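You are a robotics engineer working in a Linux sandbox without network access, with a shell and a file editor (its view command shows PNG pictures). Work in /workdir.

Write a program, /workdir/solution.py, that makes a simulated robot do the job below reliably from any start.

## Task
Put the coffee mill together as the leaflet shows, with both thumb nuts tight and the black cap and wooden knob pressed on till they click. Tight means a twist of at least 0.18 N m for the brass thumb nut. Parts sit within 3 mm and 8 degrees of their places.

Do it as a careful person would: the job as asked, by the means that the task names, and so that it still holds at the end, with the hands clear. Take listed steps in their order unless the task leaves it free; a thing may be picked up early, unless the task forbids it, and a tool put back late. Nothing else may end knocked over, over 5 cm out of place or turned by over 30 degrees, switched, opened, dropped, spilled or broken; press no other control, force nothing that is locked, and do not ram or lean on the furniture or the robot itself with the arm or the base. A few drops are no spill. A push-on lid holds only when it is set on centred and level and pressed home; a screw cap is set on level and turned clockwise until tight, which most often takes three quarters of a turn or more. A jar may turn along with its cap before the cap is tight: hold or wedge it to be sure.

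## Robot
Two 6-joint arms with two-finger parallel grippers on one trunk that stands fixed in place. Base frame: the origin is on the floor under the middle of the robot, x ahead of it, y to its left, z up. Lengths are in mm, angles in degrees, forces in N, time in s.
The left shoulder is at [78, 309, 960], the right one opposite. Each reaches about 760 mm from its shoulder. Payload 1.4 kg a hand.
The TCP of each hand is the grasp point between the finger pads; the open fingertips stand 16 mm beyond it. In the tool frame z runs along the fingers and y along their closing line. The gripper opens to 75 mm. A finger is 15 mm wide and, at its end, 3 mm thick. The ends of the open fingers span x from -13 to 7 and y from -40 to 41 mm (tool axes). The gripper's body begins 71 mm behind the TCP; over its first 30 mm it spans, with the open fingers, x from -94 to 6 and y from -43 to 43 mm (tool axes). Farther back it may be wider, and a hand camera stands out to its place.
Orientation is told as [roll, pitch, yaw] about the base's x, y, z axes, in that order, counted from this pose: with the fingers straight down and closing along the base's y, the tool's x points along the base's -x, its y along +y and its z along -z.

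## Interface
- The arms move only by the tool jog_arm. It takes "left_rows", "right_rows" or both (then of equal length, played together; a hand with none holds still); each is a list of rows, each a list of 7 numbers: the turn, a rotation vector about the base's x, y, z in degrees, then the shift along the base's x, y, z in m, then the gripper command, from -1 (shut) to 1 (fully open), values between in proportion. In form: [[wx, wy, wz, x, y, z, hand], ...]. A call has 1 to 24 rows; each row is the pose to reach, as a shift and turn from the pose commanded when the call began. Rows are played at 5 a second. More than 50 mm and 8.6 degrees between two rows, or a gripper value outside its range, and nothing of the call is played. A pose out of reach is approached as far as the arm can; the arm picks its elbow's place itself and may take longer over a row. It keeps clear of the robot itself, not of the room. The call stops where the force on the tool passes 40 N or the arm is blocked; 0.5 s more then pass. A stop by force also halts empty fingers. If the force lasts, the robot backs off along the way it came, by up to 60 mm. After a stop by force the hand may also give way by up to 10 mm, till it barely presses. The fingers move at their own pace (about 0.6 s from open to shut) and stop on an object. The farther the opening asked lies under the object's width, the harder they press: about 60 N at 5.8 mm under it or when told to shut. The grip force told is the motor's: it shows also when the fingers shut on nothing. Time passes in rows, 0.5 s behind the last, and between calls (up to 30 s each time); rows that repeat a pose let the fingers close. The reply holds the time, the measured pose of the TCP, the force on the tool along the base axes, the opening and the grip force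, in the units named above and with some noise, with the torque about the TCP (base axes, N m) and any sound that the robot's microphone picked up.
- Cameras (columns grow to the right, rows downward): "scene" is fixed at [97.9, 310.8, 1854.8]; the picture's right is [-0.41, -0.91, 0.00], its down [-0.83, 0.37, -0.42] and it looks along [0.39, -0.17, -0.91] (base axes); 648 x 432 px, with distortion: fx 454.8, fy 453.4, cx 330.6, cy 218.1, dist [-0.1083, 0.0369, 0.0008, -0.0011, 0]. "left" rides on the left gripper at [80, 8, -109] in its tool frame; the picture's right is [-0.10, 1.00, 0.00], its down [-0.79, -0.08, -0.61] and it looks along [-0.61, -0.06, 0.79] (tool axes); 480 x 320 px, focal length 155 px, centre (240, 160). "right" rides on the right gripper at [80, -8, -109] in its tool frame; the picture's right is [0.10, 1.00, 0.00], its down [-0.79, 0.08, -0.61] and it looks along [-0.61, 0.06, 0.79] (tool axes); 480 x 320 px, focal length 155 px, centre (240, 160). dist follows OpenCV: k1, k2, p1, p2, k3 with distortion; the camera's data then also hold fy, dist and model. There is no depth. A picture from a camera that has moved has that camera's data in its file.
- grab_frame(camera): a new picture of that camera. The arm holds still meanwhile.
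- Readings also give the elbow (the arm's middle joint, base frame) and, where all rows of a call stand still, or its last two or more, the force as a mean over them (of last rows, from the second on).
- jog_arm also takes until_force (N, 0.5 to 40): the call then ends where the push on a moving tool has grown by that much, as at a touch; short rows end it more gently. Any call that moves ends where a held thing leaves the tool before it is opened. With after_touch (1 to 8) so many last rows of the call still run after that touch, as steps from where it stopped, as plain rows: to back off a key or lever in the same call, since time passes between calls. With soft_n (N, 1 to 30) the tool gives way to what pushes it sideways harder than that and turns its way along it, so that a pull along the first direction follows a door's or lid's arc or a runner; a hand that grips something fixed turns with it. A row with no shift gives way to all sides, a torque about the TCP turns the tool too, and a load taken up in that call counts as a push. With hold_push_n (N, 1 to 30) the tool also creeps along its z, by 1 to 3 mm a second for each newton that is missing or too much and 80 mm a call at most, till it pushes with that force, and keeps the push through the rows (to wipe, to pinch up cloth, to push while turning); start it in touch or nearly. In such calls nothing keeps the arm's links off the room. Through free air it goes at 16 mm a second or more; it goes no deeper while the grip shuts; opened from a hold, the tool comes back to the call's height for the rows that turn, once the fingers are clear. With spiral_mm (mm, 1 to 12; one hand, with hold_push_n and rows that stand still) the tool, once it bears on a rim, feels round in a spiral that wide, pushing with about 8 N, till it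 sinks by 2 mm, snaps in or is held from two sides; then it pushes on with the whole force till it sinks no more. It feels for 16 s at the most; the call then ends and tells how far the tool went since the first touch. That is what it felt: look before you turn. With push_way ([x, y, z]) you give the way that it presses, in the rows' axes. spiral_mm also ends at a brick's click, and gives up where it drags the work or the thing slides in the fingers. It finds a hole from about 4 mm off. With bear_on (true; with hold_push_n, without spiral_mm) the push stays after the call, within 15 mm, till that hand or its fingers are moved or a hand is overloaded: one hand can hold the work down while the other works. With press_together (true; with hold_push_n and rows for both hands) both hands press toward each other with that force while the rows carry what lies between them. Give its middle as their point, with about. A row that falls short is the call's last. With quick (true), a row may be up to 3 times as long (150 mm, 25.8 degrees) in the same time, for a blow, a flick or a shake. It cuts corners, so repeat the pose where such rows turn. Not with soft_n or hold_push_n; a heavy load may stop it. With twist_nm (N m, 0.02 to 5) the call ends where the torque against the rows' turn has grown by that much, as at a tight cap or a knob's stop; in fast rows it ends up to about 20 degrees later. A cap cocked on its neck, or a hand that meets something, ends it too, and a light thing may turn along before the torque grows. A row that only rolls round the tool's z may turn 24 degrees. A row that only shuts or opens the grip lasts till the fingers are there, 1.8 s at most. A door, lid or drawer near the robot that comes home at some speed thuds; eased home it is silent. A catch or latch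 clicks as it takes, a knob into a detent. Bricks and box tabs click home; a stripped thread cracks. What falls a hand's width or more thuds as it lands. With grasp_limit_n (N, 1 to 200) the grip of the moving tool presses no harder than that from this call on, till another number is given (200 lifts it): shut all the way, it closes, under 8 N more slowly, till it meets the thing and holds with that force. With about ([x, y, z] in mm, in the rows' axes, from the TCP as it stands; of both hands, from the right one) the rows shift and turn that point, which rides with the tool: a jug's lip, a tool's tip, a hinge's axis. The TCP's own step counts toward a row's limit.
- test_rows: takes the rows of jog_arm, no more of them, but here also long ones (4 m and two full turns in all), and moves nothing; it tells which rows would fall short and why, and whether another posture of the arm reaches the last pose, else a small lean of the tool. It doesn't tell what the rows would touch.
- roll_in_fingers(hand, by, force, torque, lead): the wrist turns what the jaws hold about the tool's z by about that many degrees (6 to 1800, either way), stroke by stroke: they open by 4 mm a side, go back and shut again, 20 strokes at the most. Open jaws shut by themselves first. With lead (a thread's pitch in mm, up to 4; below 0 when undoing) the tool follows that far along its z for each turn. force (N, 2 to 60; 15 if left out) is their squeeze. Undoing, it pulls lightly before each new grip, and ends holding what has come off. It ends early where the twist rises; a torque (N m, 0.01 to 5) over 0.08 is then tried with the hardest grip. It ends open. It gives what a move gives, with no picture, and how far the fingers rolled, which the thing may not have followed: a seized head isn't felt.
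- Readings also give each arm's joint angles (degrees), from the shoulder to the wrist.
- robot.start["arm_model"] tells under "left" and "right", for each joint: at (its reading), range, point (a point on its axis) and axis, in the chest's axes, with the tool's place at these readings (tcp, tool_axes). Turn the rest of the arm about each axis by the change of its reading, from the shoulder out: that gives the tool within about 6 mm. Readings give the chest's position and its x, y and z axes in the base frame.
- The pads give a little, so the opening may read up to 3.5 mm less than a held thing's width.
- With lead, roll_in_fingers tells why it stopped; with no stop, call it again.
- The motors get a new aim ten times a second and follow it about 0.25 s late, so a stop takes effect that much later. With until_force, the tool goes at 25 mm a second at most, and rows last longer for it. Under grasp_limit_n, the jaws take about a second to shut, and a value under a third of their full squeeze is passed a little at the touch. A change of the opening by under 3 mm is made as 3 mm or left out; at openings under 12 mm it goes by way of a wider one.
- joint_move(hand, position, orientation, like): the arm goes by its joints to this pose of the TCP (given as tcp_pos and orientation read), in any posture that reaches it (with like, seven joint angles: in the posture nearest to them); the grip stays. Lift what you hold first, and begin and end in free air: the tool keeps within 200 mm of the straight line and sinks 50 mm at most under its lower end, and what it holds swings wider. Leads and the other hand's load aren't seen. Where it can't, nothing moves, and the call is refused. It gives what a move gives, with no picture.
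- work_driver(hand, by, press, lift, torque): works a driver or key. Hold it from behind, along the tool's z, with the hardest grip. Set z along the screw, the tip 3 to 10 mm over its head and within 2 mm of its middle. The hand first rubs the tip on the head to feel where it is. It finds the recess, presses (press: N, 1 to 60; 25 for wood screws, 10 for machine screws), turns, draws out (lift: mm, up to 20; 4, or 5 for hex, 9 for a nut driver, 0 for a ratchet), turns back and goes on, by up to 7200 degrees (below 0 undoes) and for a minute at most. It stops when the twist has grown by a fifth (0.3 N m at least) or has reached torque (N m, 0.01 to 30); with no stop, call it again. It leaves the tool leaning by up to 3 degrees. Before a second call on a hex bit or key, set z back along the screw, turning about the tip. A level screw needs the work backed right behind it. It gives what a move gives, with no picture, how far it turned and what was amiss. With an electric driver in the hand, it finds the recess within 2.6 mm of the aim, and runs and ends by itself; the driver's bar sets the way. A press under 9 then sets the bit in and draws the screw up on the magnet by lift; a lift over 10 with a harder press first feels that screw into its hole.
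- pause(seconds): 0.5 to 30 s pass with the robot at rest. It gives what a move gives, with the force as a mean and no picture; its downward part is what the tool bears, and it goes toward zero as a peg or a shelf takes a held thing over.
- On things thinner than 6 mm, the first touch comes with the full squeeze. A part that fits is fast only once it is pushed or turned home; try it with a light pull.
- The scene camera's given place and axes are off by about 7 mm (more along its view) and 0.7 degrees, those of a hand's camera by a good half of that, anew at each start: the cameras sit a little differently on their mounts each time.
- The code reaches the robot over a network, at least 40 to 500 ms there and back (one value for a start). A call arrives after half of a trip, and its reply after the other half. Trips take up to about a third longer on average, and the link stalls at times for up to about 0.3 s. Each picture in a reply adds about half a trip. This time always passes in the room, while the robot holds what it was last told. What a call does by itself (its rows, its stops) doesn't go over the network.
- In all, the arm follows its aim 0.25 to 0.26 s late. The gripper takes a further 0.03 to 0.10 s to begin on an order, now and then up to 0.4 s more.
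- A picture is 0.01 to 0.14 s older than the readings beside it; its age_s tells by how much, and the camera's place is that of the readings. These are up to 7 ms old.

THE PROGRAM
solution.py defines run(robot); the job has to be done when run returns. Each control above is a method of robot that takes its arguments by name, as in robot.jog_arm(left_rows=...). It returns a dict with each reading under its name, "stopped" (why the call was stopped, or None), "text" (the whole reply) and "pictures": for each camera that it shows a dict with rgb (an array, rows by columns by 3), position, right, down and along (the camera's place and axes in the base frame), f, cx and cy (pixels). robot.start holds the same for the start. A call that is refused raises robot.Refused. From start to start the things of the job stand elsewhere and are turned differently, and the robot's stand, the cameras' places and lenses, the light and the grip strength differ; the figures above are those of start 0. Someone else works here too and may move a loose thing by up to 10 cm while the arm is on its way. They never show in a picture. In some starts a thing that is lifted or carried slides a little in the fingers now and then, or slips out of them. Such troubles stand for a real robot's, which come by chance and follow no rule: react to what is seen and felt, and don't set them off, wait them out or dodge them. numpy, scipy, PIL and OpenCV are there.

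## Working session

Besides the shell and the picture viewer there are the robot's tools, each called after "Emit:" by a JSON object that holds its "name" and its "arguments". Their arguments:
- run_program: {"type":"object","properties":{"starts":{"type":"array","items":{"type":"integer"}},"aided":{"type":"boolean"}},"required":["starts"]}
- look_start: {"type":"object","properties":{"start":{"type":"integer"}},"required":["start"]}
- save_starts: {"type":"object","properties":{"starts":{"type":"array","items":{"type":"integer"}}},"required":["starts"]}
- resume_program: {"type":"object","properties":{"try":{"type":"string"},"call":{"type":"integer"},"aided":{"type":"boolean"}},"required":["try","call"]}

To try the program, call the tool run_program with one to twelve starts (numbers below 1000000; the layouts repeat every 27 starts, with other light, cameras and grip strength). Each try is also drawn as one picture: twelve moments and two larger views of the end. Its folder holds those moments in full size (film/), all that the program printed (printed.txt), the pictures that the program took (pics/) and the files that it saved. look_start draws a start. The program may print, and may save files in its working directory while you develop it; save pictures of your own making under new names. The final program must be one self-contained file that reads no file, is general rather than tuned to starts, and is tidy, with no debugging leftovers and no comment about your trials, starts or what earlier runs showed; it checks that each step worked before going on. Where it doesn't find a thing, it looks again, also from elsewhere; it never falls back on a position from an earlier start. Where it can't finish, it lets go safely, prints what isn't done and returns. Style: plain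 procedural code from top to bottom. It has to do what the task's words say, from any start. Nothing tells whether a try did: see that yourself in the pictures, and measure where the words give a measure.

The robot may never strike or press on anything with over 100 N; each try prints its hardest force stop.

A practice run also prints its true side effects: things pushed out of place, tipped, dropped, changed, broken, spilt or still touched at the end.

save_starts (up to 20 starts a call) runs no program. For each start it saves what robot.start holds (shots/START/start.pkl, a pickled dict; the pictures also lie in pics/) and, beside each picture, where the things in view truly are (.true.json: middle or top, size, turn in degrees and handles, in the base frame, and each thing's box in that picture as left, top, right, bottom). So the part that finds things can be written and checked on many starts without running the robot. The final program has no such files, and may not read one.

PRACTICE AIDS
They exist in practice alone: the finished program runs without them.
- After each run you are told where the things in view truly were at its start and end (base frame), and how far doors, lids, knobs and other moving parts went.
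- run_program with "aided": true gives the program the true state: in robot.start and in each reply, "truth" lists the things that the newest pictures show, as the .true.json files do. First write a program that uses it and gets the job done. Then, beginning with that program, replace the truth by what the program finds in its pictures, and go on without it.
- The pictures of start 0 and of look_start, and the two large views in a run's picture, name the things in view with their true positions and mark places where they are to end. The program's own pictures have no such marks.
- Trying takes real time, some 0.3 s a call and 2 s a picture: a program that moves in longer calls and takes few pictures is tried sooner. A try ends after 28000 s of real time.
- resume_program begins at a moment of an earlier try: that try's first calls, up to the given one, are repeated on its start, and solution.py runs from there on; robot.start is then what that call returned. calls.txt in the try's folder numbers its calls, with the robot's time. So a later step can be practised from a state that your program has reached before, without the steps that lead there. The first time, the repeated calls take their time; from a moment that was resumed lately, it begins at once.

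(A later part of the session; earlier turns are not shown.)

```bash
cd /workdir && cat src/c_motion.py
```

```text
# ---------------------------------------------------------------- keeping clear

# Balls (x, y, z, radius) in the tool frame that cover one finger and the rest of the hand.
FINGER_BALLS = np.array([
    (5.5, 1.2, 13.5, 2), (-1, 1.2, 13.5, 2), (5, 2, 6, 2.5), (-8, 2, 6, 2.5), (-1, 2, 4, 2.5),
    (4.5, 2.5, -2, 3), (-14, 2.5, -2, 3), (-5, 3, -5, 3), (4, 3.5, -12, 4), (-20, 3.5, -12, 4),
    (-8, 4, -16, 5), (2, 6, -24, 6), (-26, 5, -24, 6), (0, 9, -37, 9), (-17, 8, -33, 9), (-35, 7, -38, 9),
    (-3, 13, -57, 14), (-26, 12, -54, 14), (-50, 10, -54, 12), (-70, 10, -62, 11), (-86, 10, -66, 10)])
HAND_BALLS = np.array(
    [(x, y, -83, 17) for x, y in product((-8, -32, -56, -80), (-29, 0, 29))]
    + [(-44, 0, z, 34) for z in (-110, -140, -175)]
    + [(-80, 0, -110, 20), (10, 0, -128, 9), (35, 0, -126, 9), (60, 0, -124, 9)])
PAD = np.array([1.5, 0.0, 6.0])
CAMERA_BALL = {"left": (88, 9, -122, 14), "right": (88, -9, -122, 14)}


def block(T, *box):
    return Record(shape=shape(boxes=[box], step=20), T=T)


def balls(hand, T, opening, load=None):
    """Centres and radii of balls round the forearm, the hand and its load (part, pose in the tool)."""
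    finger = FINGER_BALLS + [0, opening / 2, 0, 0]
    finger[:, 3] -= np.clip(7 + finger[:, 2] / 5, 0, 9)  # The fingertips may come closer to things than the rest.
    local = np.vstack([finger, finger * [1, -1, 1, 1], HAND_BALLS, CAMERA_BALL[hand]])
    if load:
        points = apply(load[1], outline(load[0].shape, np.array([1e3, 0, 0]))[::5, :3])
        local = np.vstack([local, np.c_[points, np.zeros(len(points))]])
    q = joints(hand, T)
    elbow, pitch_joint, wrist = np.moveaxis(link_ends(hand, q), -2, 0)
    motor = wrist + 62 * (about(2, q[..., 0]) @ about(1, q[..., 1:4].sum(-1) - 180))[..., 0]
    links = np.stack([motor] + [pitch_joint + k * (elbow - pitch_joint) for k in (0, 0.2, 0.4, 0.7)], -2)
    return np.concatenate([apply(T, local[:, :3]), links], -2), np.r_[local[:, 3], [39] * 5]


def room_around(points, ignore=()):
    """Distance of points from the nearest thing known in the room."""
    gaps = [distance_to(item, points) - (5 if item.kind == "leaflet" else 0) for item in world.things.values()
            if item.state != "held" and item.name not in ignore]
    return np.min(gaps + [distance_to(item, points) for item in world.room.values()] + [points[..., 2] - TABLE], 0)


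def clearance(hand, T, opening, load=None, ignore=(), other_arm=True):
    """Least distance between the arm at poses T and everything else."""
    centres, radii = balls(hand, T, opening, load)
    gap = (room_around(centres, ignore) - radii).min(-1)
    if other_arm:
        other = world.arm[OTHER[hand]]
        for centre, radius in zip(*balls(OTHER[hand], tool(OTHER[hand]), other.opening)):
            gap = np.minimum(gap, (np.linalg.norm(centres - centre, axis=-1) - radii).min(-1) - radius - 15)
        if other.load:
            gap = np.minimum(gap, (distance_to(other.load[0], centres) - radii).min(-1) - 10)
    return gap


# ---------------------------------------------------------------- moving

STIFFNESS = np.radians([80, 80, 80, 10, 5, 5])  # N m for each degree between command and joint.

# Friction holds a joint back by so many degrees, and by so many more for each N m of load.
FRICTION = np.array([[0.25, 0.28, 0.3, 0.5, 0.53, 0.55], [0, 0.098, 0.085, 0.45, 0.42, 0]])

# Learned while moving: each joint's share of that friction, its uncompensated share of load, and the weight held.
DRAG_MEAN = np.r_[[1.0] * 6, 0, -0.035, -0.025, -0.022, -0.07, 0, 0]
DRAG_SPREAD = np.r_[[0.25] * 6, [0.02] * 6, 0.3]
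LAG_SCATTER = np.array([0.2, 0.25, 0.3, 0.2, 0.13, 0.13])

# A pulse moves a joint by the gain times what it has beyond the friction, give or take the scatter.
PULSE_GAIN = np.array([0.25, 0.6, 0.5, 0.4, 0.3, 0.3])
PULSE_SCATTER = np.array([0.05, 0.15, 0.15, 0.05, 0.05, 0.1])


def take_readings(reply):
    world.reply = reply
    world.heard += str(reply.get("heard", ""))
    for hand, arm in world.arm.items():
        q = read_joints(reply, hand)
        arm.slack = np.clip(arm.slack + (q - arm.q) / 0.2, -1, 1)
        arm.q, arm.width = q, reply[hand + "_gripper_width"]
        if arm.load:
            arm.load[0].T = tool(hand) @ arm.load[1]


def hold_still(hand):
    """Command the pose that the arm is at, so that the commanded pose is known again."""
    position, orientation = (world.reply[hand + key] for key in ("_tcp_pos", "_orientation"))
    world.arm[hand].command = world.arm[hand].q
    with suppress(world.robot.Refused):
        take_readings(world.robot.joint_move(hand=hand, position=position, orientation=orientation))


def play(hand, commands, **options):
    """Send joint commands as rows, splitting steps that are too long for one row."""
    arm = world.arm[hand]
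    steps = [arm.command]
    for q in commands:
        step = difference(forward(hand, q), forward(hand, steps[-1]))
        pieces = int(max(np.linalg.norm(step[:3]) / 8, np.linalg.norm(step[3:]) / 46)) + 1
        steps += list(np.linspace(steps[-1], q, pieces + 1)[1:])
    for first in range(1, len(steps), 24):
        batch, origin = steps[first:first + 24], forward(hand, arm.command)
        rows = [[*(difference(forward(hand, q), origin) / [1, 1, 1, 1e3, 1e3, 1e3]).tolist(),
                 float(np.clip(arm.opening / 37.5 - 1, -1, 1))] for q in batch]
        take_readings(world.robot.jog_arm(**{hand + "_rows": rows}, **options))
        arm.command = batch[-1]
        reason = world.reply["stopped"]
        if reason or any("out of reach" in key for key in world.reply):
            hold_still(hand)
            if reason or np.linalg.norm(difference(forward(hand, arm.q), forward(hand, batch[-1]))) > 30:
                raise Trouble(f"the {hand} arm was stopped: {reason or 'out of reach'}")


def strain(hand, q, force, point=PAD):
    """How far beyond q to command the joints for a point of the tool to exert a force (N)."""
    return np.degrees(force) / 1000 @ jacobian(hand, q, point)[3:] / STIFFNESS


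def lag_terms(hand, q, way):
    """The matrix that turns the arm's drag into how far its joints, moving in these ways, trail their commands."""
    load, loads = world.arm[hand].load, joint_loads(q)
    carried = strain(hand, q, UP, apply(load[1], load[0].shape.middle)) if load else np.zeros(6)
    return np.c_[np.diag(way * (FRICTION[0] + FRICTION[1] * np.abs(loads))), np.diag(loads / STIFFNESS), carried]


def command_for(hand, q, way=0):
    return q + lag_terms(hand, q, way) @ world.arm[hand].drag


def at_rest(hand):
    """The command under which the arm stays where it is and presses on nothing."""
    return command_for(hand, world.arm[hand].q)


def learn_drag(hand):
    """Refine the drag by the lag at the end of a move through free air."""
    arm = world.arm[hand]
    terms = lag_terms(hand, arm.q, arm.way)
    for j in np.flatnonzero(arm.way):
        surprise, reach = arm.command[j] - arm.q[j] - terms[j] @ arm.drag, arm.drag_doubt @ terms[j]
        gain = reach / max(terms[j] @ reach + LAG_SCATTER[j] ** 2, surprise ** 2 / 4)
        arm.drag, arm.drag_doubt = arm.drag + gain * surprise, arm.drag_doubt - np.outer(gain, reach)


def set_fingers(hand, opening, force=200):
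    if world.arm[hand].opening == 0:
        play(hand, [at_rest(hand)])
    world.arm[hand].opening = opening
    play(hand, [at_rest(hand)] * 4, grasp_limit_n=force)


def follow(hand, poses, rest=2, push=0.0):
    """Lead the tool through true poses, commanding each joint ahead by what friction holds back."""
    arm = world.arm[hand]
    wanted = motor_angles(hand, np.asarray(poses))
    way, commands = np.zeros(6), []
    for q, step in zip(wanted, np.diff(np.vstack([arm.q - BACKLASH * arm.slack, wanted]), axis=0)):
        way = np.clip(way + step / 0.25, -1, 1)
        commands.append(command_for(hand, q + BACKLASH * way, way) + strain(hand, q, -push * UP))
    before = np.vstack([arm.q, wanted])[-8:]
    play(hand, commands + commands[-1:] * rest)
    arm.way = np.trunc(way) * (way * step > 0.05) * ((way * (arm.q - before)).max(0) > 0.5)


def pulse(hand, change, J):
    """Move the fewest joints that give a small change, by a short pulse that avoids their stick-slip."""
    arm, J = world.arm[hand], J * grid(*[(0, 1)] * 6)[1:, None]
    steps = np.linalg.pinv(J, 1e-2) @ change
    miss = (((J @ steps[..., None])[..., 0] - change) ** 2).sum(1)
    miss += ((J * (PULSE_SCATTER + 0.2 * np.abs(steps[:, None]))) ** 2).sum((1, 2))
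    step = np.clip(steps[miss.argmin()], -1, 1).round(3)
    way, link = np.sign(step), arm.q - BACKLASH * arm.slack
    side = (way > 0).astype(int), np.arange(6)
    start = np.where(way == 0, arm.q, link + 2 * BACKLASH * way)
    beyond = way * arm.pulse[side] + np.tanh(2 * step) / 2 / PULSE_GAIN + step * np.abs(step) / 2
    play(hand, [command_for(hand, start, 1.2 * way) + beyond, command_for(hand, start) + np.clip(step, -0.3, 0.3)])
    made = arm.q - BACKLASH * arm.slack - link
    PULSES.append((hand, step, made, arm.pulse[side], arm.q))  #D
    stuck = way * made < 0.02 * way ** 2
    arm.pulse[side] += np.clip(0.4 * way * (step - made) / PULSE_GAIN, -0.25, 0.15) + 0.1 * stuck
    arm.pulse = np.clip(arm.pulse, -0.7, 1.2)


def settle(hand, T, point=PAD, gauge=np.diag([0.9, 0.9, 0.9, 1.2, 1.2, 1.2])):
    """Bring the tool to rest at T; gauge turns the miss at one of its points into shares of what is allowed."""
    world.arm[hand].pulse *= 0.6
    for _ in range(10):
        miss = gauge @ difference(T @ shift(point), tool(hand) @ shift(point))
        if np.abs(miss).max() < 1:
            break
        pulse(hand, miss, gauge @ jacobian(hand, world.arm[hand].q, point))


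def straight(start, end, step=30.0):
    change = difference(end, start)
    n = int(max(np.linalg.norm(change[:3]) / 7, np.linalg.norm(change[3:]) / step)) + 1
    return nudged(start, np.outer(np.arange(1, n + 1) / n, change))


def glide(hand, end, step=6.0):
    follow(hand, straight(tool(hand), end, step))


def swing(hand, start, end):
    """Poses from start to end on an arc about the shoulder."""
    frames = [pose(about(2, heading(T[:3, 3] - SHOULDER[hand])), SHOULDER[hand]) for T in (start, end)]
    a, b = inverse(frames[0]) @ start, inverse(frames[1]) @ end
    roll = [joints(hand, T)[5] for T in (start, end)]
    a, b = a @ pose(about(2, roll[0])), b @ pose(about(2, roll[1]))
    change, sweep = difference(b, a), difference(frames[1], frames[0])
    n = int(max(np.linalg.norm(change[:3]) / 6, np.linalg.norm(change[3:]) / 30, abs(sweep[2]) / 3.5,
                abs(roll[1] - roll[0]) / 7)) + 1
    k = np.arange(1, n + 1) / n
    spin = pose(about(2, -roll[0] - k * (roll[1] - roll[0])))
    return nudged(frames[0], np.outer(k, sweep)) @ nudged(a, np.outer(k, change)) @ spin


def route(hand, end):
    """The lowest path to end that stays in reach and well clear of everything, else the clearest, else None."""
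    arm, start = world.arm[hand], tool(hand)
    opening = max(arm.opening, arm.width)
    ends = np.array([start, end])
    at_ends = clearance(hand, ends, opening, arm.load)
    least_room = min(0, joint_room(hand, ends).min()) - 1
    out = (ends[:, :3, 3] - SHOULDER[hand]) * [1, 1, 0]
    clearest = -np.inf, None
    for inward, height in product(((0, 0), (50, 50), (110, 110), (0, 110), (110, 0), (180, 180)),
                                  (0, 820, 860, 900, 940, 980, 1020, 1060)):
        back = np.clip(np.linalg.norm(out, axis=1) - 280, 0, inward)
        vias = shift(-back[:, None] * unit(out)) @ raised(ends, np.maximum(height - ends[:, 2, 3], 0))
        path = np.concatenate([straight(start, vias[0], 20), swing(hand, *vias), straight(vias[1], end, 20)])
        if joint_room(hand, path).min() < least_room:
            continue
        gaps = clearance(hand, path, opening, arm.load)
        from_ends = np.linalg.norm(path[:, None, :3, 3] - ends[:, :3, 3], axis=2)
        spare = (gaps - np.minimum((at_ends - 2 + 0.12 * from_ends).min(1), 22)).min()
        if spare > 0:
            return path
        if spare > clearest[0] and np.all(gaps > np.minimum((at_ends - 4 + 0.04 * from_ends).min(1), 9)):
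            clearest = spare, path
    return clearest[1]


def travel(hand, *ends):
    """Go to the first of the poses to which there is a clear way."""
    for end in ends:
        path = route(hand, end)
        if path is not None:
            follow(hand, path, rest=3)
            return learn_drag(hand)
    raise Trouble(f"the {hand} arm has no clear way")


def park(hand):
    azimuth = 25 if hand == "left" else -25
    T = pose(pointing(azimuth, 10), SHOULDER[hand] + about(2, azimuth) @ [250, 0, 30])
    if np.abs(difference(T, tool(hand))).max() > 15:
        travel(hand, T)
```

```bash
cd /workdir && cat src/d_vision.py src/e_survey.py
```

```text
# ---------------------------------------------------------------- pictures

# Corners of one finger in the tool frame: its outer edge, the far edge of its pad, and its root.
FINGER_OUTER = np.array([(7.5, 1.9, 14.4), (7.4, 7.2, -13.4), (8.2, 21.9, -50.4)])
FINGER_INNER = np.array([(-2, 0, 15.1), (-15.6, 0, 0.3), (-40.4, 0, -38.4)])
FINGER_ROOT = np.array([(7.5, 0, -65), (8.5, 26, -65), (-88, 0, -65), (-88, 16, -65)])
TONES = np.array([[0.3, 0.6, 0.1], [1.2, -1.2, 0], [0.4, 0.4, -0.8]], np.float32).T
EDGE_STEP = 0.08
SIZE_DOUBT = 0.7  # Rounded, mirroring edges make a part's size in a picture a poor guide to its distance.


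def project(view, points):
    local = (points - view.T[:3, 3]) @ view.T[:3, :3]
    return view.f * local[..., :2] / np.maximum(local[..., 2:], 1e-3) + view.centre


def sample(image, pixels):
    flat = np.clip(pixels, -9, 9999).reshape(-1, 2).astype(np.float32)
    padded = np.vstack([flat, np.zeros((1000 - len(flat) % 1000, 2), np.float32)])
    values = cv2.remap(image, padded.reshape(-1, 1000, 2), None, cv2.INTER_LINEAR, borderMode=cv2.BORDER_REPLICATE)
    return values.reshape(len(padded), -1)[:len(flat)].reshape(pixels.shape[:-1] + image.shape[2:])


def camera_mount(hand, cal):
    """The camera's pose in the tool frame; calibration turns it about the fingertips."""
    return pose(turn(cal[15:18])) @ world.arm[hand].mount


def mask_hands(view):
    """Mark the pixels that show either hand, and the picture's border."""
    mask = np.zeros(view.tone.shape[:2], np.uint8)
    for hand, arm in world.arm.items():
        own = hand == view.hand
        T = view.T @ inverse(camera_mount(hand, arm.cal)) if own else tool(hand)
        tip = np.vstack([FINGER_OUTER[:2], FINGER_INNER[:2], (7.5, 0, 15.5), (7.5, 0, -13.4)])
        shaft = np.vstack([FINGER_OUTER[1:], FINGER_INNER[1:], FINGER_ROOT[:2], tip[-1]])
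        root = np.vstack([FINGER_OUTER[2], FINGER_INNER[2], FINGER_ROOT])
        hulls = [(h + [0, arm.width / 2, 0]) * [1, side, 1] for h in (tip, shaft, root) for side in (1, -1)]
        hulls += [grid((-94, 8), (-45, 45), (-63, -100)), grid((-74, -14), (-30, 30), (-100, -150))]
        for hull in hulls:
            corners = apply(T, hull)
            if ((corners - view.T[:3, 3]) @ view.T[:3, 2]).min() > 5:
                rim = cv2.convexHull(project(view, corners).round().astype(np.int32))
                cv2.fillConvexPoly(mask, rim, 1)
                cv2.polylines(mask, [rim], True, 1, 4 if own else 7)
    mask[:2] = mask[-2:] = mask[:, :2] = mask[:, -2:] = 1
    view.mask = mask.astype(np.float32)


def place_camera(view):
    cal = world.arm[view.hand].cal
    view.T = view.expected = true_pose(view.hand, cal, view.q, view.slack) @ camera_mount(view.hand, cal)


def camera_pose(picture):
    R = np.c_[picture["right"], picture["down"], picture["along"]]
    return pose(Rotation.from_matrix(R).as_matrix(), picture["position"])


def look(hand):
    """A hand camera's picture as log brightness, redness and yellowness, with its gradients."""
    arm, picture = world.arm[hand], world.robot.grab_frame(camera=hand)["pictures"][hand]
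    light = cv2.GaussianBlur(picture["rgb"].astype(np.float32), (0, 0), 0.5) + 25
    tone = np.log(light) @ TONES
    gx, gy = (cv2.Sobel(tone, cv2.CV_32F, dx, 1 - dx) / 5 for dx in (1, 0))
    view = Record(hand=hand, f=picture["f"], centre=np.array([picture["cx"], picture["cy"]]) - 0.5,
                  light=light, tone=tone, slopes=np.dstack([(gx * gx).sum(2), (gx * gy).sum(2), (gy * gy).sum(2)]),
                  q=joints(hand, camera_pose(picture) @ inverse(arm.told_mount)), slack=arm.slack.copy(),
                  doubt=0.6, body=None)
    place_camera(view)
    mask_hands(view)
    return view


# ---------------------------------------------------------------- fitting outlines to pictures

def in_picture(view, edges):
    """Edge samples in base axes with their pixels, their normals there and their weights."""
    points = edges[:, :3]
    pixels = project(view, points)
    along = project(view, points + edges[:, 3:]) - pixels
    return Record(points=points, pixels=pixels, normals=unit(along)[:, ::-1] * [1, -1],
                  weights=np.minimum(np.linalg.norm(along, axis=1) / 3, 1))


def visible_edges(view, item, among=None, masked=True):
    """The item's edge samples that neither it, the other things nor the hands hide."""
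    eye = view.T[:3, 3]
    edges = outline(item.shape, apply(inverse(item.T), eye))
    edges = np.c_[apply(item.T, edges[:, :3]), edges[:, 3:] @ item.T[:3, :3].T]
    edges = edges[(edges[:, :3] - eye) @ view.T[:3, 2] > 15]
    if masked:
        edges = edges[sample(view.mask, project(view, edges[:, :3])) == 0]
    others = [t for t in (world.things.values() if among is None else among) if t.name != item.name]
    for other in [item] + others:
        edges = edges[~hidden_by(other, edges[:, :3], eye)]
    return in_picture(view, edges)


def match(view, pixels, normals, reach):
    """Offset along each normal to the likeliest edge within reach, and how clear that edge is."""
    s = np.arange(-reach - 1.5, reach + 1.6, 0.5)
    across, along = pixels[:, None] + s[:, None] * normals[:, None], (normals[:, ::-1] * [1, -1])[:, None]
    profile = sum(sample(view.light, across + k * along) for k in (-1, 0, 1))
    slope = np.linalg.norm((profile[:, 3:] - profile[:, :-3]) @ TONES, axis=2)
    contrast = ((np.log(profile[:, 4:-1] / profile[:, 1:-4]) @ TONES) ** 2).sum(2)
    before, peak, after = slope[:, :-2], slope[:, 1:-1], slope[:, 2:]
    offset = s[1:-4] + 0.75 + np.clip(0.25 * (before - after) / np.minimum(before - 2 * peak + after, -1e-6), -1, 1)
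    clear = np.where((peak >= before) & (peak > after), contrast / (contrast + EDGE_STEP ** 2), 0)
    best = np.arange(len(pixels)), np.argmax(clear / (1 + (2 * offset / reach) ** 2), 1)
    return offset[best], clear[best]


def edge_terms(view, edges, points, pivot, reach):
    """Normal equations for a nudge of the points about pivot, and the weight of matched edges."""
    offset, clear = match(view, project(view, points), edges.normals, reach)
    local = (points - view.T[:3, 3]) @ view.T[:3, :3]
    depth = -(edges.normals * local[:, :2]).sum(1) / local[:, 2]
    G = (np.c_[edges.normals, depth] * view.f / local[:, 2:]) @ view.T[:3, :3].T
    J = np.c_[np.radians(np.cross(points - pivot, G)), G]
    weights = edges.weights * clear / (1 + (4 * offset / reach) ** 2)
    weighted = J.T * weights / (reach / 3) ** 2
    return weighted @ J, weighted @ offset, weights.sum()


def firmness(turn_spread, shift_spread):
    return np.diag(np.r_[np.ones(3) / turn_spread, np.ones(3) / shift_spread] ** 2)


def lever(origin, T):
    """The matrix that turns a nudge of origin into the nudge of T that goes with it."""
    matrix = np.eye(6)
    matrix[3:, :3] = np.radians(np.cross(np.eye(3), T[:3, 3] - origin[:3, 3])).T
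    return matrix


def fit(views, item, prior, reaches=(4, 3, 3, 2, 2, 2), expected=None, among=None):
    """Move the item till its edges lie on the pictures'; prior is its firmness at the expected pose.

    Sets item.score, the share of its edges that were found, and item.seen, their number.
    """
    expected = item.T if expected is None else expected
    doubts, offsets = np.zeros((len(views), 6, 6)), np.zeros((len(views), 6, 1))
    if item.kind not in ("body", "table", "leaflet"):  # Each view may show a part a little off its place.
        for doubt, view in zip(doubts, views):
            ray = (item.T[:3, 3] - view.T[:3, 3]) * SIZE_DOUBT / np.ptp(item.shape.edges[:, 1])
            doubt[3:, 3:] = np.outer(ray, ray) + view.doubt ** 2 * np.eye(3)
    for k, reach in enumerate(reaches):
        if k % 3 == 0:
            start, seen = item.T, [visible_edges(view, item, among) for view in views]
        H, b, found = map(np.array, zip(*[
            edge_terms(view, edges, apply(item.T @ inverse(start), edges.points) + offset, item.T[:3, 3], reach)
            for view, edges, offset in zip(views, seen, offsets[:, 3:, 0])]))
        trust = inverse(np.eye(6) + H @ doubts)
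        H, b = trust @ H, trust @ (b[..., None] + H @ offsets)
        step = np.linalg.solve(H.sum(0) + prior, b.sum(0)[:, 0] - prior @ difference(item.T, expected))
        item.T, offsets = nudged(item.T, step), doubts @ (b - H @ step[:, None])
    item.seen, item.firm = sum(edges.weights.sum() for edges in seen), H.sum(0)
    item.score = found.sum() / (item.seen + 3)
    return item.score


def edge_response(view, pixels, normals):
    xx, xy, yy = np.moveaxis(sample(view.slopes, pixels), -1, 0)
    across = xx * normals[:, 0] ** 2 + 2 * xy * normals[:, 0] * normals[:, 1] + yy * normals[:, 1] ** 2
    return np.maximum(3 * across - 2 * (xx + yy), 0) / (xx + yy + EDGE_STEP ** 2)


def sweep(views, item, shifts):
    """How well the item's edges meet the pictures' for each of many shifts."""
    found, total = np.zeros(len(shifts)), np.full(len(shifts), 5.0)
    for view in views:
        edges = visible_edges(view, item, among=(), masked=False)
        few = slice(None, None, len(edges.points) // 150 + 1)
        pixels = project(view, edges.points[few] + shifts[:, None])
        weights = (1 - sample(view.mask, pixels)) * edges.weights[few] * few.step
        found += (edge_response(view, pixels, edges.normals[few]) * weights).sum(1)
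        total += 0.75 * weights.sum(1) + 0.25 * edges.weights.sum()
    return found / total


def search(views, item, prior, span, step, tries=3):
    """Fit the item from the best few places within span (x, y, z) of where it is expected."""
    expected = item.T
    shifts = grid(*[step * np.arange(-int(s / step), int(s / step) + 1) for s in span])
    scores, results = sweep(views, item, shifts), []
    for k in range(tries + 1):
        best = shifts[np.argmax(scores)] * (k < tries)
        scores[np.linalg.norm(shifts - best, axis=1) < 2.5 * step] = -1
        item.T = shift(best) @ expected
        fit(views, item, prior, expected=expected)
        results.append(dict(vars(item)))
    vars(item).update(max(results, key=lambda r: r["score"]))
    return item.score


def anchor(view):
    """Correct a view's camera pose by the edges of the mill as far as it stands."""
    seen = [vars(visible_edges(view, item)) for item in world.things.values() if item.state == "fitted"]
    edges = Record(**{key: np.concatenate([e[key] for e in seen]) for key in seen[0]})
    shifts = grid(*[np.arange(-6, 6.1)] * 2) @ view.T[:3, :2].T
    scores = edge_response(view, project(view, edges.points - shifts[:, None]), edges.normals) @ edges.weights
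    view.T, prior = shift(shifts[np.argmax(scores - 0.2 * (shifts ** 2).sum(1))]) @ view.T, firmness(0.4, 2)
    for reach in (5, 4, 4, 3, 3, 2, 2, 2):
        H, b, found = edge_terms(view, edges, edges.points, view.T[:3, 3], reach)
        view.T = nudged(view.T, -np.linalg.solve(H + prior, b + prior @ difference(view.T, view.expected)))
    view.score, view.doubt = found / (edges.weights.sum() + 3), 0.15
    return view


# ---------------------------------------------------------------- calibration

def calibrate_mount(hand, views, widths):
    """Find where the camera sits on the hand from the outline of the fingers."""
    arm, seen = world.arm[hand], []
    for view, width in zip(views, widths):
        lines = [(c + [0, width / 2, 0]) * [1, s, 1] for c in (FINGER_OUTER, FINGER_INNER) for s in (1, -1)]
        camera = Record(**{**vars(view), "T": arm.told_mount})
        seen.append((camera, in_picture(camera, np.vstack([line(a, b) for c in lines for a, b in zip(c, c[1:])]))))
    shifts = grid(*[np.arange(-12, 12.1, 1.5)] * 3)
    offset = shifts[np.argmax(sum(edge_response(v, project(v, e.points + shifts[:, None]), e.normals) @ e.weights
                                  for v, e in seen))]
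    for reach in (3, 3, 2, 2, 2, 2):
        H, b, _ = map(sum, zip(*[edge_terms(v, e, e.points + offset, 0, reach) for v, e in seen]))
        offset = offset + np.linalg.solve(H[3:, 3:] + np.eye(3), b[3:])
    arm.mount = shift(-offset) @ arm.told_mount


def sight_body(view, guess, tries):
    """Find the body near a guess in a view whose camera pose is still unsure; sets view.body."""
    middle = apply(guess, SHAPES["body"].middle)
    ray = middle - view.T[:3, 3]
    side = unit(np.cross(ray, UP))
    shifts = grid(*[np.arange(-8, 9)] * 2) @ [side, unit(np.cross(ray, side))] * np.linalg.norm(ray) / 120
    guesses = []
    for spread in np.linspace(0, 1.3, tries):
        change = pose(turn(chance.normal(0, [2, 2, 5]) * spread), middle + ray * chance.normal(0, 0.07) * spread)
        seen = thing("body", "body", change @ shift(-middle) @ guess)
        scores = sweep([view], seen, shifts)
        seen.T, seen.score = shift(shifts[np.argmax(scores)]) @ seen.T, scores.max()
        guesses.append(seen)
    seen = max(sorted(guesses, key=lambda g: -g.score)[:2 + tries // 10],
               key=lambda g: fit([view], g, firmness(5, 40), (4, 4, 3, 3, 3, 2, 2, 2, 2)))
    view.body = seen if seen.score > 0.38 and seen.seen > 150 else None


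def calibrate_arms(views):
    """Fit both arms' error models and the body's place to the views in which the body was found."""
    n, terms = len(CAL_MEAN), {}
    for view in views:
        if view.body and view.body.score > 0.75 * np.median(
                [v.body.score for v in views if v.body and v.hand == view.hand]):
            swung = lever(view.body.T, view.T)
            spread = swung @ inverse(view.body.firm + 1e-3 * np.eye(6)) @ swung.T + inverse(firmness(0.12, 0.5))
            terms.setdefault(view.hand, []).append(
                (view.q, view.slack, inverse(view.body.T) @ view.T, np.linalg.cholesky(inverse(spread))))
    terms = {hand: [np.array(column) for column in zip(*rows)] for hand, rows in terms.items()}

    def unpack(x):
        cals = {hand: CAL_MEAN + CAL_SPREAD * x[k * n:(k + 1) * n] for k, hand in enumerate(HANDS)}
        return cals, pose(about(2, x[-1]), [10 * x[-3], 10 * x[-2], TABLE])

    def residuals(x):
        (cals, T), misses = unpack(x), [x[:2 * n]]
        for hand, (q, slack, cameras, scale) in terms.items():
            miss = difference(T @ cameras, true_pose(hand, cals[hand], q, slack) @ camera_mount(hand, cals[hand]))
            misses.append(np.einsum("ni,nij->nj", miss, scale).ravel())
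        return np.concatenate(misses)

    start = np.r_[np.zeros(2 * n), np.median([v.body.T[:2, 3] for v in views if v.body], 0) / 10, 0]
    cals, T = unpack(least_squares(residuals, start, loss="soft_l1", f_scale=2, max_nfev=25, ftol=1e-4).x)
    world.things["body"] = thing("body", "body", T, "fitted")
    for hand in HANDS:
        world.arm[hand].cal = cals[hand]
    for view in views:
        before = view.T
        place_camera(view)
        if view.body:
            view.body.T = view.T @ inverse(before) @ view.body.T


def start_up(robot):
    world.robot, world.things, world.arm, world.heard = robot, {}, {}, ""
    world.room = {"chest": block(np.eye(4), -200, 175, -470, 470, 780, 900),
                  "shoulders": block(np.eye(4), -200, 105, -360, 360, 900, 1020)}
    for hand in HANDS:
        T = read_pose(robot.start, hand)
        mount = inverse(T) @ camera_pose(robot.start["pictures"][hand])
        world.arm[hand] = Record(q=joints(hand, T), slack=np.zeros(6), cal=CAL_MEAN, drag=DRAG_MEAN,
                                 drag_doubt=np.diag(DRAG_SPREAD ** 2), pulse=np.zeros((2, 6)), told_mount=mount,
                                 mount=mount, opening=75.0, load=None)
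    take_readings(robot.start)
    for hand in HANDS:
        hold_still(hand)


# ---------------------------------------------------------------- survey

def first_views(hand):
    """Look out from close to the trunk; learn the camera's mount and the table's colour, and find the body."""
    arm, side, views, widths = world.arm[hand], 1 if hand == "left" else -1, [], []
    for azimuth, radius, tilt, arm.opening in ((20, 250, 18, 75), (-8, 250, 24, 30), (-30, 270, 32, 60)):
        place = SHOULDER[hand] + about(2, azimuth * side) @ [radius, 0, 35]
        travel(hand, pose(pointing(0.7 * azimuth * side, tilt), place))
        views.append(look(hand))
        widths.append(arm.width)
    park(hand)
    calibrate_mount(hand, views, widths)
    for view, arm.width in zip(views, widths):
        place_camera(view)
        mask_hands(view)
    pixels = project(views[1], grid(np.arange(330, 560, 12), np.arange(-300, 400, 12), [TABLE]))
    arm.table_tone = np.median(sample(views[1].tone, pixels[sample(views[1].mask, pixels) == 0]), 0)
    inside = grid(np.linspace(-45, 45, 5), np.linspace(-90, 90, 11), np.linspace(5, 72, 4))
    places = grid(np.arange(300, 850, 8), np.arange(-250, 400, 8), [TABLE])
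    for view in views:
        d = view.tone - arm.table_tone
        m = (d[..., 1] > 0.06) & (d[..., 1] < 0.33) & (d[..., 0] < 0.03) & (d[..., 2] < d[..., 1] - 0.08)
        cover = sample(np.where(view.mask > 0, np.float32(0.3), m), project(view, places[:, None] + inside)).mean(1)
        if cover.max() > 0.6:
            sight_body(view, shift(places[np.argmax(cover)]), 50)
    return views


def find_furniture(views):
    body = world.things["body"]
    world.table = thing("table", "table", body.T)
    search(views, world.table, firmness(np.array([0.01, 0.01, 1]), np.array([30, 30, 0.01])), (40, 60, 0), 4)
    world.drawer_lane = block(body.T, -165, -50, -42, 42, 0, 60)
    world.room["wall"] = block(world.table.T, 150, 300, -900, 900, 0, 700)
    leaflets = [thing("leaflet", "leaflet", body.T @ pose(about(2, yaw) @ about(1, 15), [0, 360, 0]), "fixed")
                for yaw in range(-12, 13, 4)]
    prior = firmness(np.array([0.3, 0.3, 3]), np.array([200, 200, 1]))
    world.things["leaflet"] = max(leaflets, key=lambda item: search(views, item, prior, (130, 180, 0), 5, 1))


def behind_leaflet(points):
    local = apply(inverse(world.things["leaflet"].T), points)
    return (local[:, 0] > 0) & (np.abs(local[:, 1]) < 210)


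def high_poses(hand, n=900):
    """Random poses that keep well clear of everything."""
    azimuth, radius, height, tilt, side, roll = chance.uniform(
        (-65, 150, -45, -20, -25, -100), (65, 620, 50, 55, 25, 100), (n, 6)).T
    T = pose(pointing(azimuth, tilt) @ about(0, side) @ about(2, roll),
             SHOULDER[hand] + about(2, azimuth)[:, :, 0] * radius[:, None] + np.outer(height, UP))
    T = T[joint_room(hand, T) > 6]
    return T[clearance(hand, T, world.arm[hand].opening) > 35]


def sharpness(view, cameras, points):
    """How well each of the camera poses would show each point, from 0 to 1."""
    local = apply(inverse(cameras), points)
    free = sample(view.mask, project(Record(**{**vars(view), "T": np.eye(4)}), local)) == 0
    for k, camera in enumerate(cameras):
        free[k] &= ~hidden_by(world.things["body"], points, camera[:3, 3])
    return free * np.minimum(1, (220 / np.linalg.norm(local, axis=2)) ** 2)


def more_views(views, count, focus, calibrating=False):
    """Add views of what has been seen least, chiefly around focus; for calibrating, of the body from new postures."""
    body = world.things["body"]
    cells = apply(world.table.T, grid(np.arange(-235, 130, 25), np.arange(-575, 590, 25), [10]))
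    cells = cells[~behind_leaflet(cells) & (distance_to(body, cells) > 15)]
    weights = np.where(distance_to(focus, cells) < 90, 3 if focus is body else 30, 1)
    corners = apply(body.T, grid((-60, 60), (-100, 0, 100), [BODY_TOP + 2]))
    world.room["unknown"] = block(world.table.T, -260, 145, -900, 900, 0, 140)
    for hand in HANDS:
        T, sample_view = high_poses(hand), look(hand)
        cameras = T @ camera_mount(hand, world.arm[hand].cal)
        shown = sharpness(sample_view, cameras, cells)
        body_shown = np.sqrt(sharpness(sample_view, cameras, corners)).mean(1)
        for _ in range(count):
            cover = sum(sharpness(v, v.T[None], cells)[0] for v in views)
            gain = (np.exp(-cover) - np.exp(-cover - shown)) @ weights
            if calibrating:
                postures = [sample_view.q] + [v.q for v in views if v.hand == hand]
                gain += 3 * body_shown ** 2 * np.linalg.norm(joints(hand, T)[:, None] - postures, axis=2).min(1) ** 0.5
            travel(hand, *T[np.argsort(-gain)])
            views.append(look(hand))
            if calibrating:
                sight_body(views[-1], body.T, 12)
                calibrate_arms(views)
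        park(hand)
    del world.room["unknown"]
```

```bash
cd /workdir && cat src/f_find.py src/g_plan.py
```

```text
# ---------------------------------------------------------------- finding the parts

RED, BRASS, BEECH, GREY, PLAIN, UNSEEN = range(6)
COLOURS = {"lid": RED, "hopper": GREY, "drawer": BEECH, "crank": GREY, "dial": BRASS, "ring": GREY,
           "knob": BEECH, "spindle": GREY, "cap": GREY, "left nut": BRASS, "right nut": BRASS, "bush": BRASS}
LAYERS, CELL = (3, 9, 15, 24, 34), 4.0


def colour_labels(view):
    """The colour of each pixel; grey counts only in front of the table, as wall and leaflet are grey too."""
    _, red, yellow = np.moveaxis(view.tone - world.arm[view.hand].table_tone, -1, 0)
    red = red - 0.6 * yellow
    grey = (yellow < -0.045) & (np.abs(red) < 0.06)
    over_table = np.zeros(grey.shape, np.uint8)
    for value, item in ((1, world.table), (0, world.things["leaflet"])):
        points = apply(item.T, item.shape.edges[:, :3])
        points = points[(points - view.T[:3, 3]) @ view.T[:3, 2] > 10]
        if len(points):
            cv2.fillConvexPoly(over_table, cv2.convexHull(project(view, points).astype(np.int32)), value)
    unseen = (view.mask > 0) | grey & (cv2.erode(over_table, np.ones((9, 9))) == 0)
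    return np.select([unseen, grey, red > 0.3, (yellow > 0.14) & (red < 0.03), (red > 0.028) & (red < 0.15)],
                     [UNSEEN, GREY, RED, BRASS, BEECH], PLAIN)


def colour_shares(views, points):
    """For each point and colour, the share of the views that show that colour there."""
    votes = np.zeros((len(points), UNSEEN + 1))
    for view in views:
        eye, labels = view.T[:3, 3], colour_labels(view)
        column, row = np.clip(project(view, points).round(), 0, np.array(labels.shape[::-1]) - 1).astype(int).T
        seen = np.flatnonzero(labels[row, column] != UNSEEN)
        seen = seen[~hidden_by(world.things["body"], points[seen], eye)]
        votes[seen, labels[row[seen], column[seen]]] += (250 / np.linalg.norm(points[seen] - eye, axis=1)) ** 3
    return votes / (votes.sum(1, keepdims=True) + 0.05)


def resting_poses(kind):
    """The ways in which a part can stand or lie on the table."""
    if kind == "knob":
        return pose(about(2, np.arange(0, 180, 15))) @ pose(about(1, 90), [-19.5, 0, 13.9])
    return pose(about(2, np.arange(0, {"drawer": 360, "crank": 360, "hopper": 180}.get(kind, 1), 7.5)))


def best_views(views, item, count):
    return sorted(views, key=lambda view: -visible_edges(view, item).weights.sum())[:count]


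def on_table(turn_spread, shift_spread):
    return firmness(np.array([0.01, 0.01, turn_spread]), np.array([shift_spread, shift_spread, 0.3]))


def colour_cover(item, shares):
    """For each cell of the table, how well a colour fills the item there and stays out of its surroundings."""
    reach = int((item.shape.radius + np.linalg.norm(item.shape.middle[:2])) / CELL) + 3
    around = grid(LAYERS, *[CELL * np.arange(-reach, reach + 1)] * 2)[:, [1, 2, 0]]
    gap = distance_to(item, around).reshape(len(LAYERS), 2 * reach + 1, -1)
    shell = (gap.min(0) > 4) & (gap.min(0) < 12) & (gap < 12)
    pattern = np.float32((gap < 0) / (gap < 0).sum() - shell / shell.sum())
    return sum(cv2.filter2D(s, -1, p, borderType=cv2.BORDER_CONSTANT) for s, p in zip(shares, pattern)).ravel()


def edge_cover(views, item, places):
    """For each cell of the table, how well the item's outline there meets the pictures' edges."""
    cover, tiles = np.zeros(len(places)), (places // 100 + 0.5) * [100, 100, 0]
    for tile in np.unique(tiles, axis=0):
        there, inside = thing(item.name, item.kind, world.table.T @ shift(tile)), (tiles == tile).all(1)
        cover[inside] = sweep(best_views(views, there, 4), there, (places[inside] - tile) @ world.table.T[:3, :3].T)
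    return cover


def gap_around(part):
    """Distance from a part to the nearest other thing."""
    points = apply(part.T, part.shape.edges[::4, :3])
    return min(distance_to(item, points).min() for item in world.things.values() if item.name != part.name)


def likeliest(views, name, shares, places):
    """The part where its colour and its outline agree best with the views."""
    kind, options = name.split()[-1], []
    poses = resting_poses(kind)
    covers = np.array([colour_cover(thing(name, kind, T), shares) for T in poses])
    if kind == "spindle":  # It mirrors its surroundings, so its colour tells little.
        covers = covers / 4 + 1.5 * edge_cover(views, thing(name, kind, poses[0]), places)
    span = 4 + 0.15 * SHAPES[kind].radius
    shifts = grid(*[np.arange(-span, span, 2.5)] * 2, [0])
    while len(options) < 4 and covers.max() > max([0.15] + [2 * p.evidence - 1 for p in options]):
        near = np.linalg.norm(places - places[covers.max(0).argmax()], axis=1) < 35
        guesses = []
        for T, cover in zip(poses, covers[:, near]):
            if cover.max() > 0.8 * covers.max():
                part = thing(name, kind, world.table.T @ shift(places[near][cover.argmax()]) @ T)
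                chosen = guesses[0].views if guesses else best_views(views, part, 4)
                scores = sweep(chosen, part, shifts)
                part.T = shift(shifts[scores.argmax()]) @ part.T
                guesses.append(Record(part=part, views=chosen, cover=cover.max(), score=scores.max()))
        guesses = sorted(guesses, key=lambda g: -g.score)[:4]
        for g in guesses:
            fit(g.views, g.part, on_table(8, 8))
            g.part.evidence = (g.cover / 2 + g.part.score) * (g.part.seen > 25 and gap_around(g.part) > -3)
        options.append(max((g.part for g in guesses), key=lambda p: p.evidence))
        covers[:, near] = 0
    return max(options, key=lambda p: p.evidence, default=None)


def hole_evidence(views, knob):
    """Positive where the views show a dark spot at the end of the knob that is taken to be its hole."""
    evidence = 0.0
    for view in views:
        eye = apply(inverse(knob.T), view.T[:3, 3])
        seen = Record(**vars(knob))
        if unit(eye)[2] < -0.2 and fit([view], seen, firmness(1, 2)) > 0.15:
            hole, face = (apply(seen.T, circle(radius, [0, 0, 0])[:, :3]) for radius in (1.5, 8))
            if not sample(view.mask, project(view, face)).any() and not any(
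                    hidden_by(t, face, view.T[:3, 3]).any() for t in world.things.values() if t.kind != "knob"):
                dark, bright = (np.median(sample(view.tone, project(view, p))[:, 0]) for p in (hole, face))
                evidence += (bright - dark - 0.11) * (380 * eye[2] / (eye @ eye)) ** 2
    return evidence


def front_evidence(views, drawer):
    """How well the views show the drawer's outline, and brass where its knob is taken to be."""
    fit(best_views(views, drawer, 8), drawer, on_table(8, 8))
    knob = apply(drawer.T, grid((-62, -58), (-4, 0, 4), (18, 22, 26)))
    return drawer.score + colour_shares(views, knob)[:, BRASS].mean() / 2


def turned_round(part):
    flip = pose(about(1, 180), 2 * part.shape.middle) if part.kind == "knob" else pose(about(2, 180), [-7, 0, 0])
    return Record(**{**vars(part), "T": part.T @ flip})


def choose_end(views, part, margin=0.0):
    """The knob and the drawer look much alike from both ends; tell whether the part had to be turned round."""
    evidence, turned = {"knob": hole_evidence, "drawer": front_evidence}.get(part.kind), turned_round(part)
    wrong = evidence and evidence(views, turned) > evidence(views, Record(**vars(part))) + margin
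    if wrong:
        part.T = turned.T
    return wrong


def find_parts(views):
    """Add to the known things those of the missing parts that the views show."""
    xs, ys = np.arange(-250, 150, CELL), np.arange(-600, 600, CELL)
    places = grid(xs, ys, [0])
    floor = apply(world.table.T, places)
    shares = colour_shares(views, np.vstack([floor + z * UP for z in LAYERS]))
    shares = np.float32(np.split(shares, len(LAYERS)))
    shares[:, behind_leaflet(floor)] = 0
    known = list(world.things.values())
    for name in [name for name in COLOURS if name not in world.things]:
        while known:
            shares[:, distance_to(known.pop(), floor[:, None] + np.outer(LAYERS, UP)).min(1) < 6] = 0
        part = likeliest(views, name, shares[..., COLOURS[name]].reshape(-1, len(xs), len(ys)), places)
        if part and part.evidence > 0.53 and part.score > 0.25:
            choose_end(views, part)
            world.things[name] = part
            known.append(part)


def look_for_parts(views, focus):
    """Look from more and more places till all parts are found."""
    for _ in range(4):
        if views:
            find_parts(views)
        missing = [name for name in COLOURS if name not in world.things]
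        if not missing:
            return
        more_views(views, 3, focus)
    raise Trouble("not found: " + ", ".join(missing))


def survey():
    for hand in HANDS:
        park(hand)
    views = first_views("left") + first_views("right")
    calibrate_arms(views)
    find_furniture(views)
    more_views(views, 8, world.things["body"], calibrating=True)
    look_for_parts(views, world.table)


# ---------------------------------------------------------------- choosing grasps

AZIMUTHS, TILTS = np.arange(0, 360, 10), (-30, -15, 0, 10, 20, 28, 35, 42, 48, 55, 65)


def grip(width, pad, azimuths=AZIMUTHS, tilts=TILTS, worth=1.0):
    """Rows of the width gripped, the pads' place (ahead, to the side, up), the fingers' direction and the worth."""
    return np.array([(width, *pad, azimuth, tilt, worth) for azimuth, tilt in product(azimuths, tilts)])


# Grips of no worth serve only to get a part out of a cramped place.
GRIPS = {
    "drawer": [grip(54.8, (-26, 0, 30), [0]), grip(54.8, (10, 0, 30), [180]),
               grip(10.4, (0, 41.4, 42), [90]), grip(10.4, (0, -41.4, 42), [270]),
               grip(3.3, (0, -37.8, 40), [90], worth=0), grip(3.3, (0, 37.8, 40), [270], worth=0)]
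    + [grip(3.2, (ahead, side, 40), [0, 180], worth=0) for ahead, side in product((-20, 0, 20), (25.8, -25.8))],
    "ring": [grip(49.8, (0, 0, 18))] + [grip(4.5, (0, side, 18), worth=0) for side in (22.5, -22.5)],
    "spindle": [grip(11.4, (0, 0, 62)), grip(9.6, (0, 0, 102))],
    "hopper": [grip(27.0, (0, 0, 37), AZIMUTHS[np.abs(wrap(AZIMUTHS, 180)) <= 30], TILTS[2:-2])]
    + [grip(3.2, (0, side, 46), AZIMUTHS[np.abs(wrap(AZIMUTHS, 180)) <= 60], worth=0.1) for side in (38.3, -38.3)],
    "nut": [grip(29.4, (0, 0, 16))],
    "bush": [grip(26.4, (0, 0, 19))],
    "lid": [grip(29.6, (0, 0, 23))],
    "dial": [grip(23.8, (0, 0, 21))],
    "crank": [grip(23.0, (0, 0, 18.5), AZIMUTHS[3::6])]
    + [grip(15.6, (ahead, 0, 14), [0 if ahead > 0 else 180], worth=0) for ahead in (-60, -35, 35, 60)],
    "cap": [grip(25.6, (0, 0, 15.5))],
    "knob": [grip(27.8, (0, 0, 22), tilts=range(-120, 121, 10)),
             grip(27.8, (0, 0, 20), tilts=range(130, 231, 10), worth=0.5)],
}
WEIGHTS = {"drawer": 0.7, "ring": 1.1, "spindle": 1.05, "hopper": 2.3, "nut": 0.6, "bush": 0.25, "lid": 0.6,
           "dial": 1.4, "crank": 1.2, "cap": 0.15, "knob": 0.2}
SYMMETRY = {"drawer": 360, "crank": 360, "hopper": 180}


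def grasps(kind):
    """Tool poses in the part's frame; grasps of one family are alike but for the part's symmetry."""
    rows = np.vstack(GRIPS[kind])
    width, pad, (azimuth, tilt, worth) = rows[:, 0], rows[:, 1:4], rows[:, 4:].T
    family = np.unique(np.c_[pad, azimuth % SYMMETRY.get(kind, 10), tilt], axis=0, return_inverse=True)[1].ravel()
    T = pose(about(2, azimuth)) @ pose(pointing(0, tilt), pad) @ shift(-PAD)
    return Record(T=T, width=width, family=family, worth=worth)


def opening_for(width):
    return min(width + 16, 75)


def ease(hand, paths, opening, ignore=()):
    """How well the arm can pass along each of the paths (n, k, 4, 4): up to 1, and below 0 where it cannot."""
    merit = np.minimum(1, (joint_room(hand, paths).min(1) - 2) / 14)
    for T in np.moveaxis(paths, 1, 0):
        able = merit > 0
        if able.any():
            gap = clearance(hand, T[able], opening, ignore=ignore, other_arm=False)
            merit[able] = np.minimum(merit[able], (gap - 6) / 8)
    return merit * (1 - np.abs(joints(hand, paths[:, 0])[:, 3:] - [40, 0, 0]).sum(1) / 700)


def grasp_ease(part, options, stations, ignore=()):
    """Ease of each grasp for each hand, with the part at each of the stations (poses) in turn."""
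    merit, paths = np.full((2, len(options.T)), -1.0), stations @ options.T[:, None]
    level = (np.abs(paths[:, 0, 2, 1]) < 0.1) & (options.worth > 0)
    for (k, hand), width in product(enumerate(HANDS), set(options.width)):
        chosen = level & (options.width == width)
        if part.kind in ("spindle", "crank"):
            centres, radii = balls(hand, options.T, width)
            away = np.linalg.norm(centres - options.T[:, None, :3, 3], axis=2) > 55
            chosen &= ~(away & (distance_to(thing("", part.kind, np.eye(4)), centres) < radii + 1))[:, :-5].any(1)
        merit[k, chosen] = ease(hand, paths[chosen], opening_for(width), [part.name, *ignore])
    return merit * options.worth


def lifting(T):
    return raised(T, np.array([0, 25, 55]))


def free_spots(part, count):
    """Poses on the front of the table, away from everything, at which a part can be put down."""
    poses = pose(about(2, AZIMUTHS)) @ resting_poses(part.kind)[0]
    places = chance.uniform([-225, -520, 0], [-40, 520, 0], (1500, 3))
    spots = world.table.T @ shift(places) @ poses[chance.integers(len(poses), size=len(places))]
    points = apply(spots, part.shape.edges[::8, :3])
    others = [t for t in world.things.values() if t is not part] + list(world.room.values())
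    others += [world.drawer_lane] * (world.things["drawer"].state != "fitted" and part.name != "drawer")
    gap = np.min([distance_to(item, points).min(1) for item in others], 0)
    gap = np.minimum(gap, 2 * (apply(inverse(world.table.T), points)[..., 0].min(1) + 245))
    return spots[np.argsort(-np.minimum(gap, 30), kind="stable")[:np.clip((gap > 18).sum(), 5, count)]]


def cramped_move(part, ignore=()):
    """The roomiest grasp of a part that is hard to get at, be it slanted and with the very tips of the fingers."""
    options, best = grasps(part.kind), Record(merit=-np.inf)
    level = np.flatnonzero(np.abs((part.T @ options.T)[:, 2, 1]) < 0.1)
    k, pitch, slant, rise = grid(level, (-3, -1, 1, 3), range(-24, 25, 6), (0, 2.5, 5)).T
    width, square = options.width[k.astype(int)], options.T[k.astype(int)] @ pose(about(1, pitch), PAD)
    T = raised(part.T, rise) @ square @ pose(about(0, slant)) @ shift(-PAD)
    shallow = rise + width / 2 * np.abs(T[:, 2, 1])
    for hand, w in product(HANDS, set(width)):
        room = joint_room(hand, lifting(T[:, None])).min(1)
        able = np.flatnonzero((width == w) & (room > 0) & (shallow < (1 if w == 15.6 else 5.8)))
        tips = apply(T[able], grid((-2, 7.5), np.array([-1, 1]) * (opening_for(w) / 2 + 1), [15.3]))
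        able = able[room_around(tips, [part.name, *ignore]).min(1) > 2]
        if len(able):
            gap = clearance(hand, T[able], opening_for(w), ignore=[part.name, *ignore], other_arm=False)
            merit = np.minimum(np.minimum(gap, room[able] / 2), 9) - 0.4 * shallow[able] - np.abs(slant[able]) / 20
            if merit.max() > best.merit:
                j = able[merit.argmax()]
                best = Record(merit=merit.max(), hand=hand, width=w, grasp=inverse(part.T) @ T[j], slant=slant[j],
                              goal=None, direct=False)
                best.info = "CRAMPED merit %.1f gap %.1f room %.0f slant %d rise %.1f w %d" % (merit.max(), gap[merit.argmax()], room[j], slant[j], rise[j], w)  #D
    if best.merit < -6:
        raise Trouble(f"the {part.name} cannot be reached")
    return best


def plan(part, stations, aside=False):
    """The first move of the easiest way to bring a part to the stations, by way of the table if need be or if aside.

    Gives the hand, the grasp's width, the tool's pose in the part's frame, the part's next pose
    and whether that is the first station.
    """
    options = grasps(part.kind)
    members = options.family == np.arange(options.family.max() + 1)[:, None]

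    def node(poses):
        merit = np.where(members, grasp_ease(part, options, poses)[:, None], -1)
        return Record(T=poses[0], merit=merit.max(2).ravel(), grasp=merit.argmax(2).ravel(), worth=1.0)

    def best_next(here, nodes):
        worth = np.array([np.clip(np.minimum(here.merit, n.merit), 0, 1) * n.worth for n in nodes])
        worth *= [1 + (here.merit + n.merit) / 1e3 for n in nodes]
        k, choice = np.unravel_index(worth.argmax(), worth.shape)
        return worth.max(), nodes[k], choice

    start, goal, spots = node(lifting(part.T)), node(stations), []
    if aside or part.state == "loose" and best_next(start, [goal])[0] < min(start.merit.max(), goal.merit.max(), 0.6) / 2:
        spots = [node(lifting(T)) for T in free_spots(part, 50)]
        for spot in spots:
            spot.worth = 0.3 * best_next(spot, [goal])[0] + 1e-4
        for spot in spots:
            spot.worth = max(spot.worth, 0.3 * best_next(spot, spots)[0])
    worth, end, choice = best_next(start, [goal] * (not aside) + spots)
    if worth <= 0 and part.state == "loose":
        return cramped_move(part)
    if worth <= 0 or goal.merit.max() <= 0 and not aside:
        raise Trouble(f"the place of the {part.name} cannot be reached")
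    grasp = options.T[start.grasp[choice]]
    return Record(hand=HANDS[choice // len(members)], width=options.width[start.grasp[choice]], grasp=grasp, slant=0,
                  info="%.2f %.2f %.2f w %d" % (worth, start.merit.max(), goal.merit.max(), options.width[start.grasp[choice]]),  #D
                  goal=end.T @ options.T[end.grasp[choice]] @ inverse(grasp), direct=end is goal)
```

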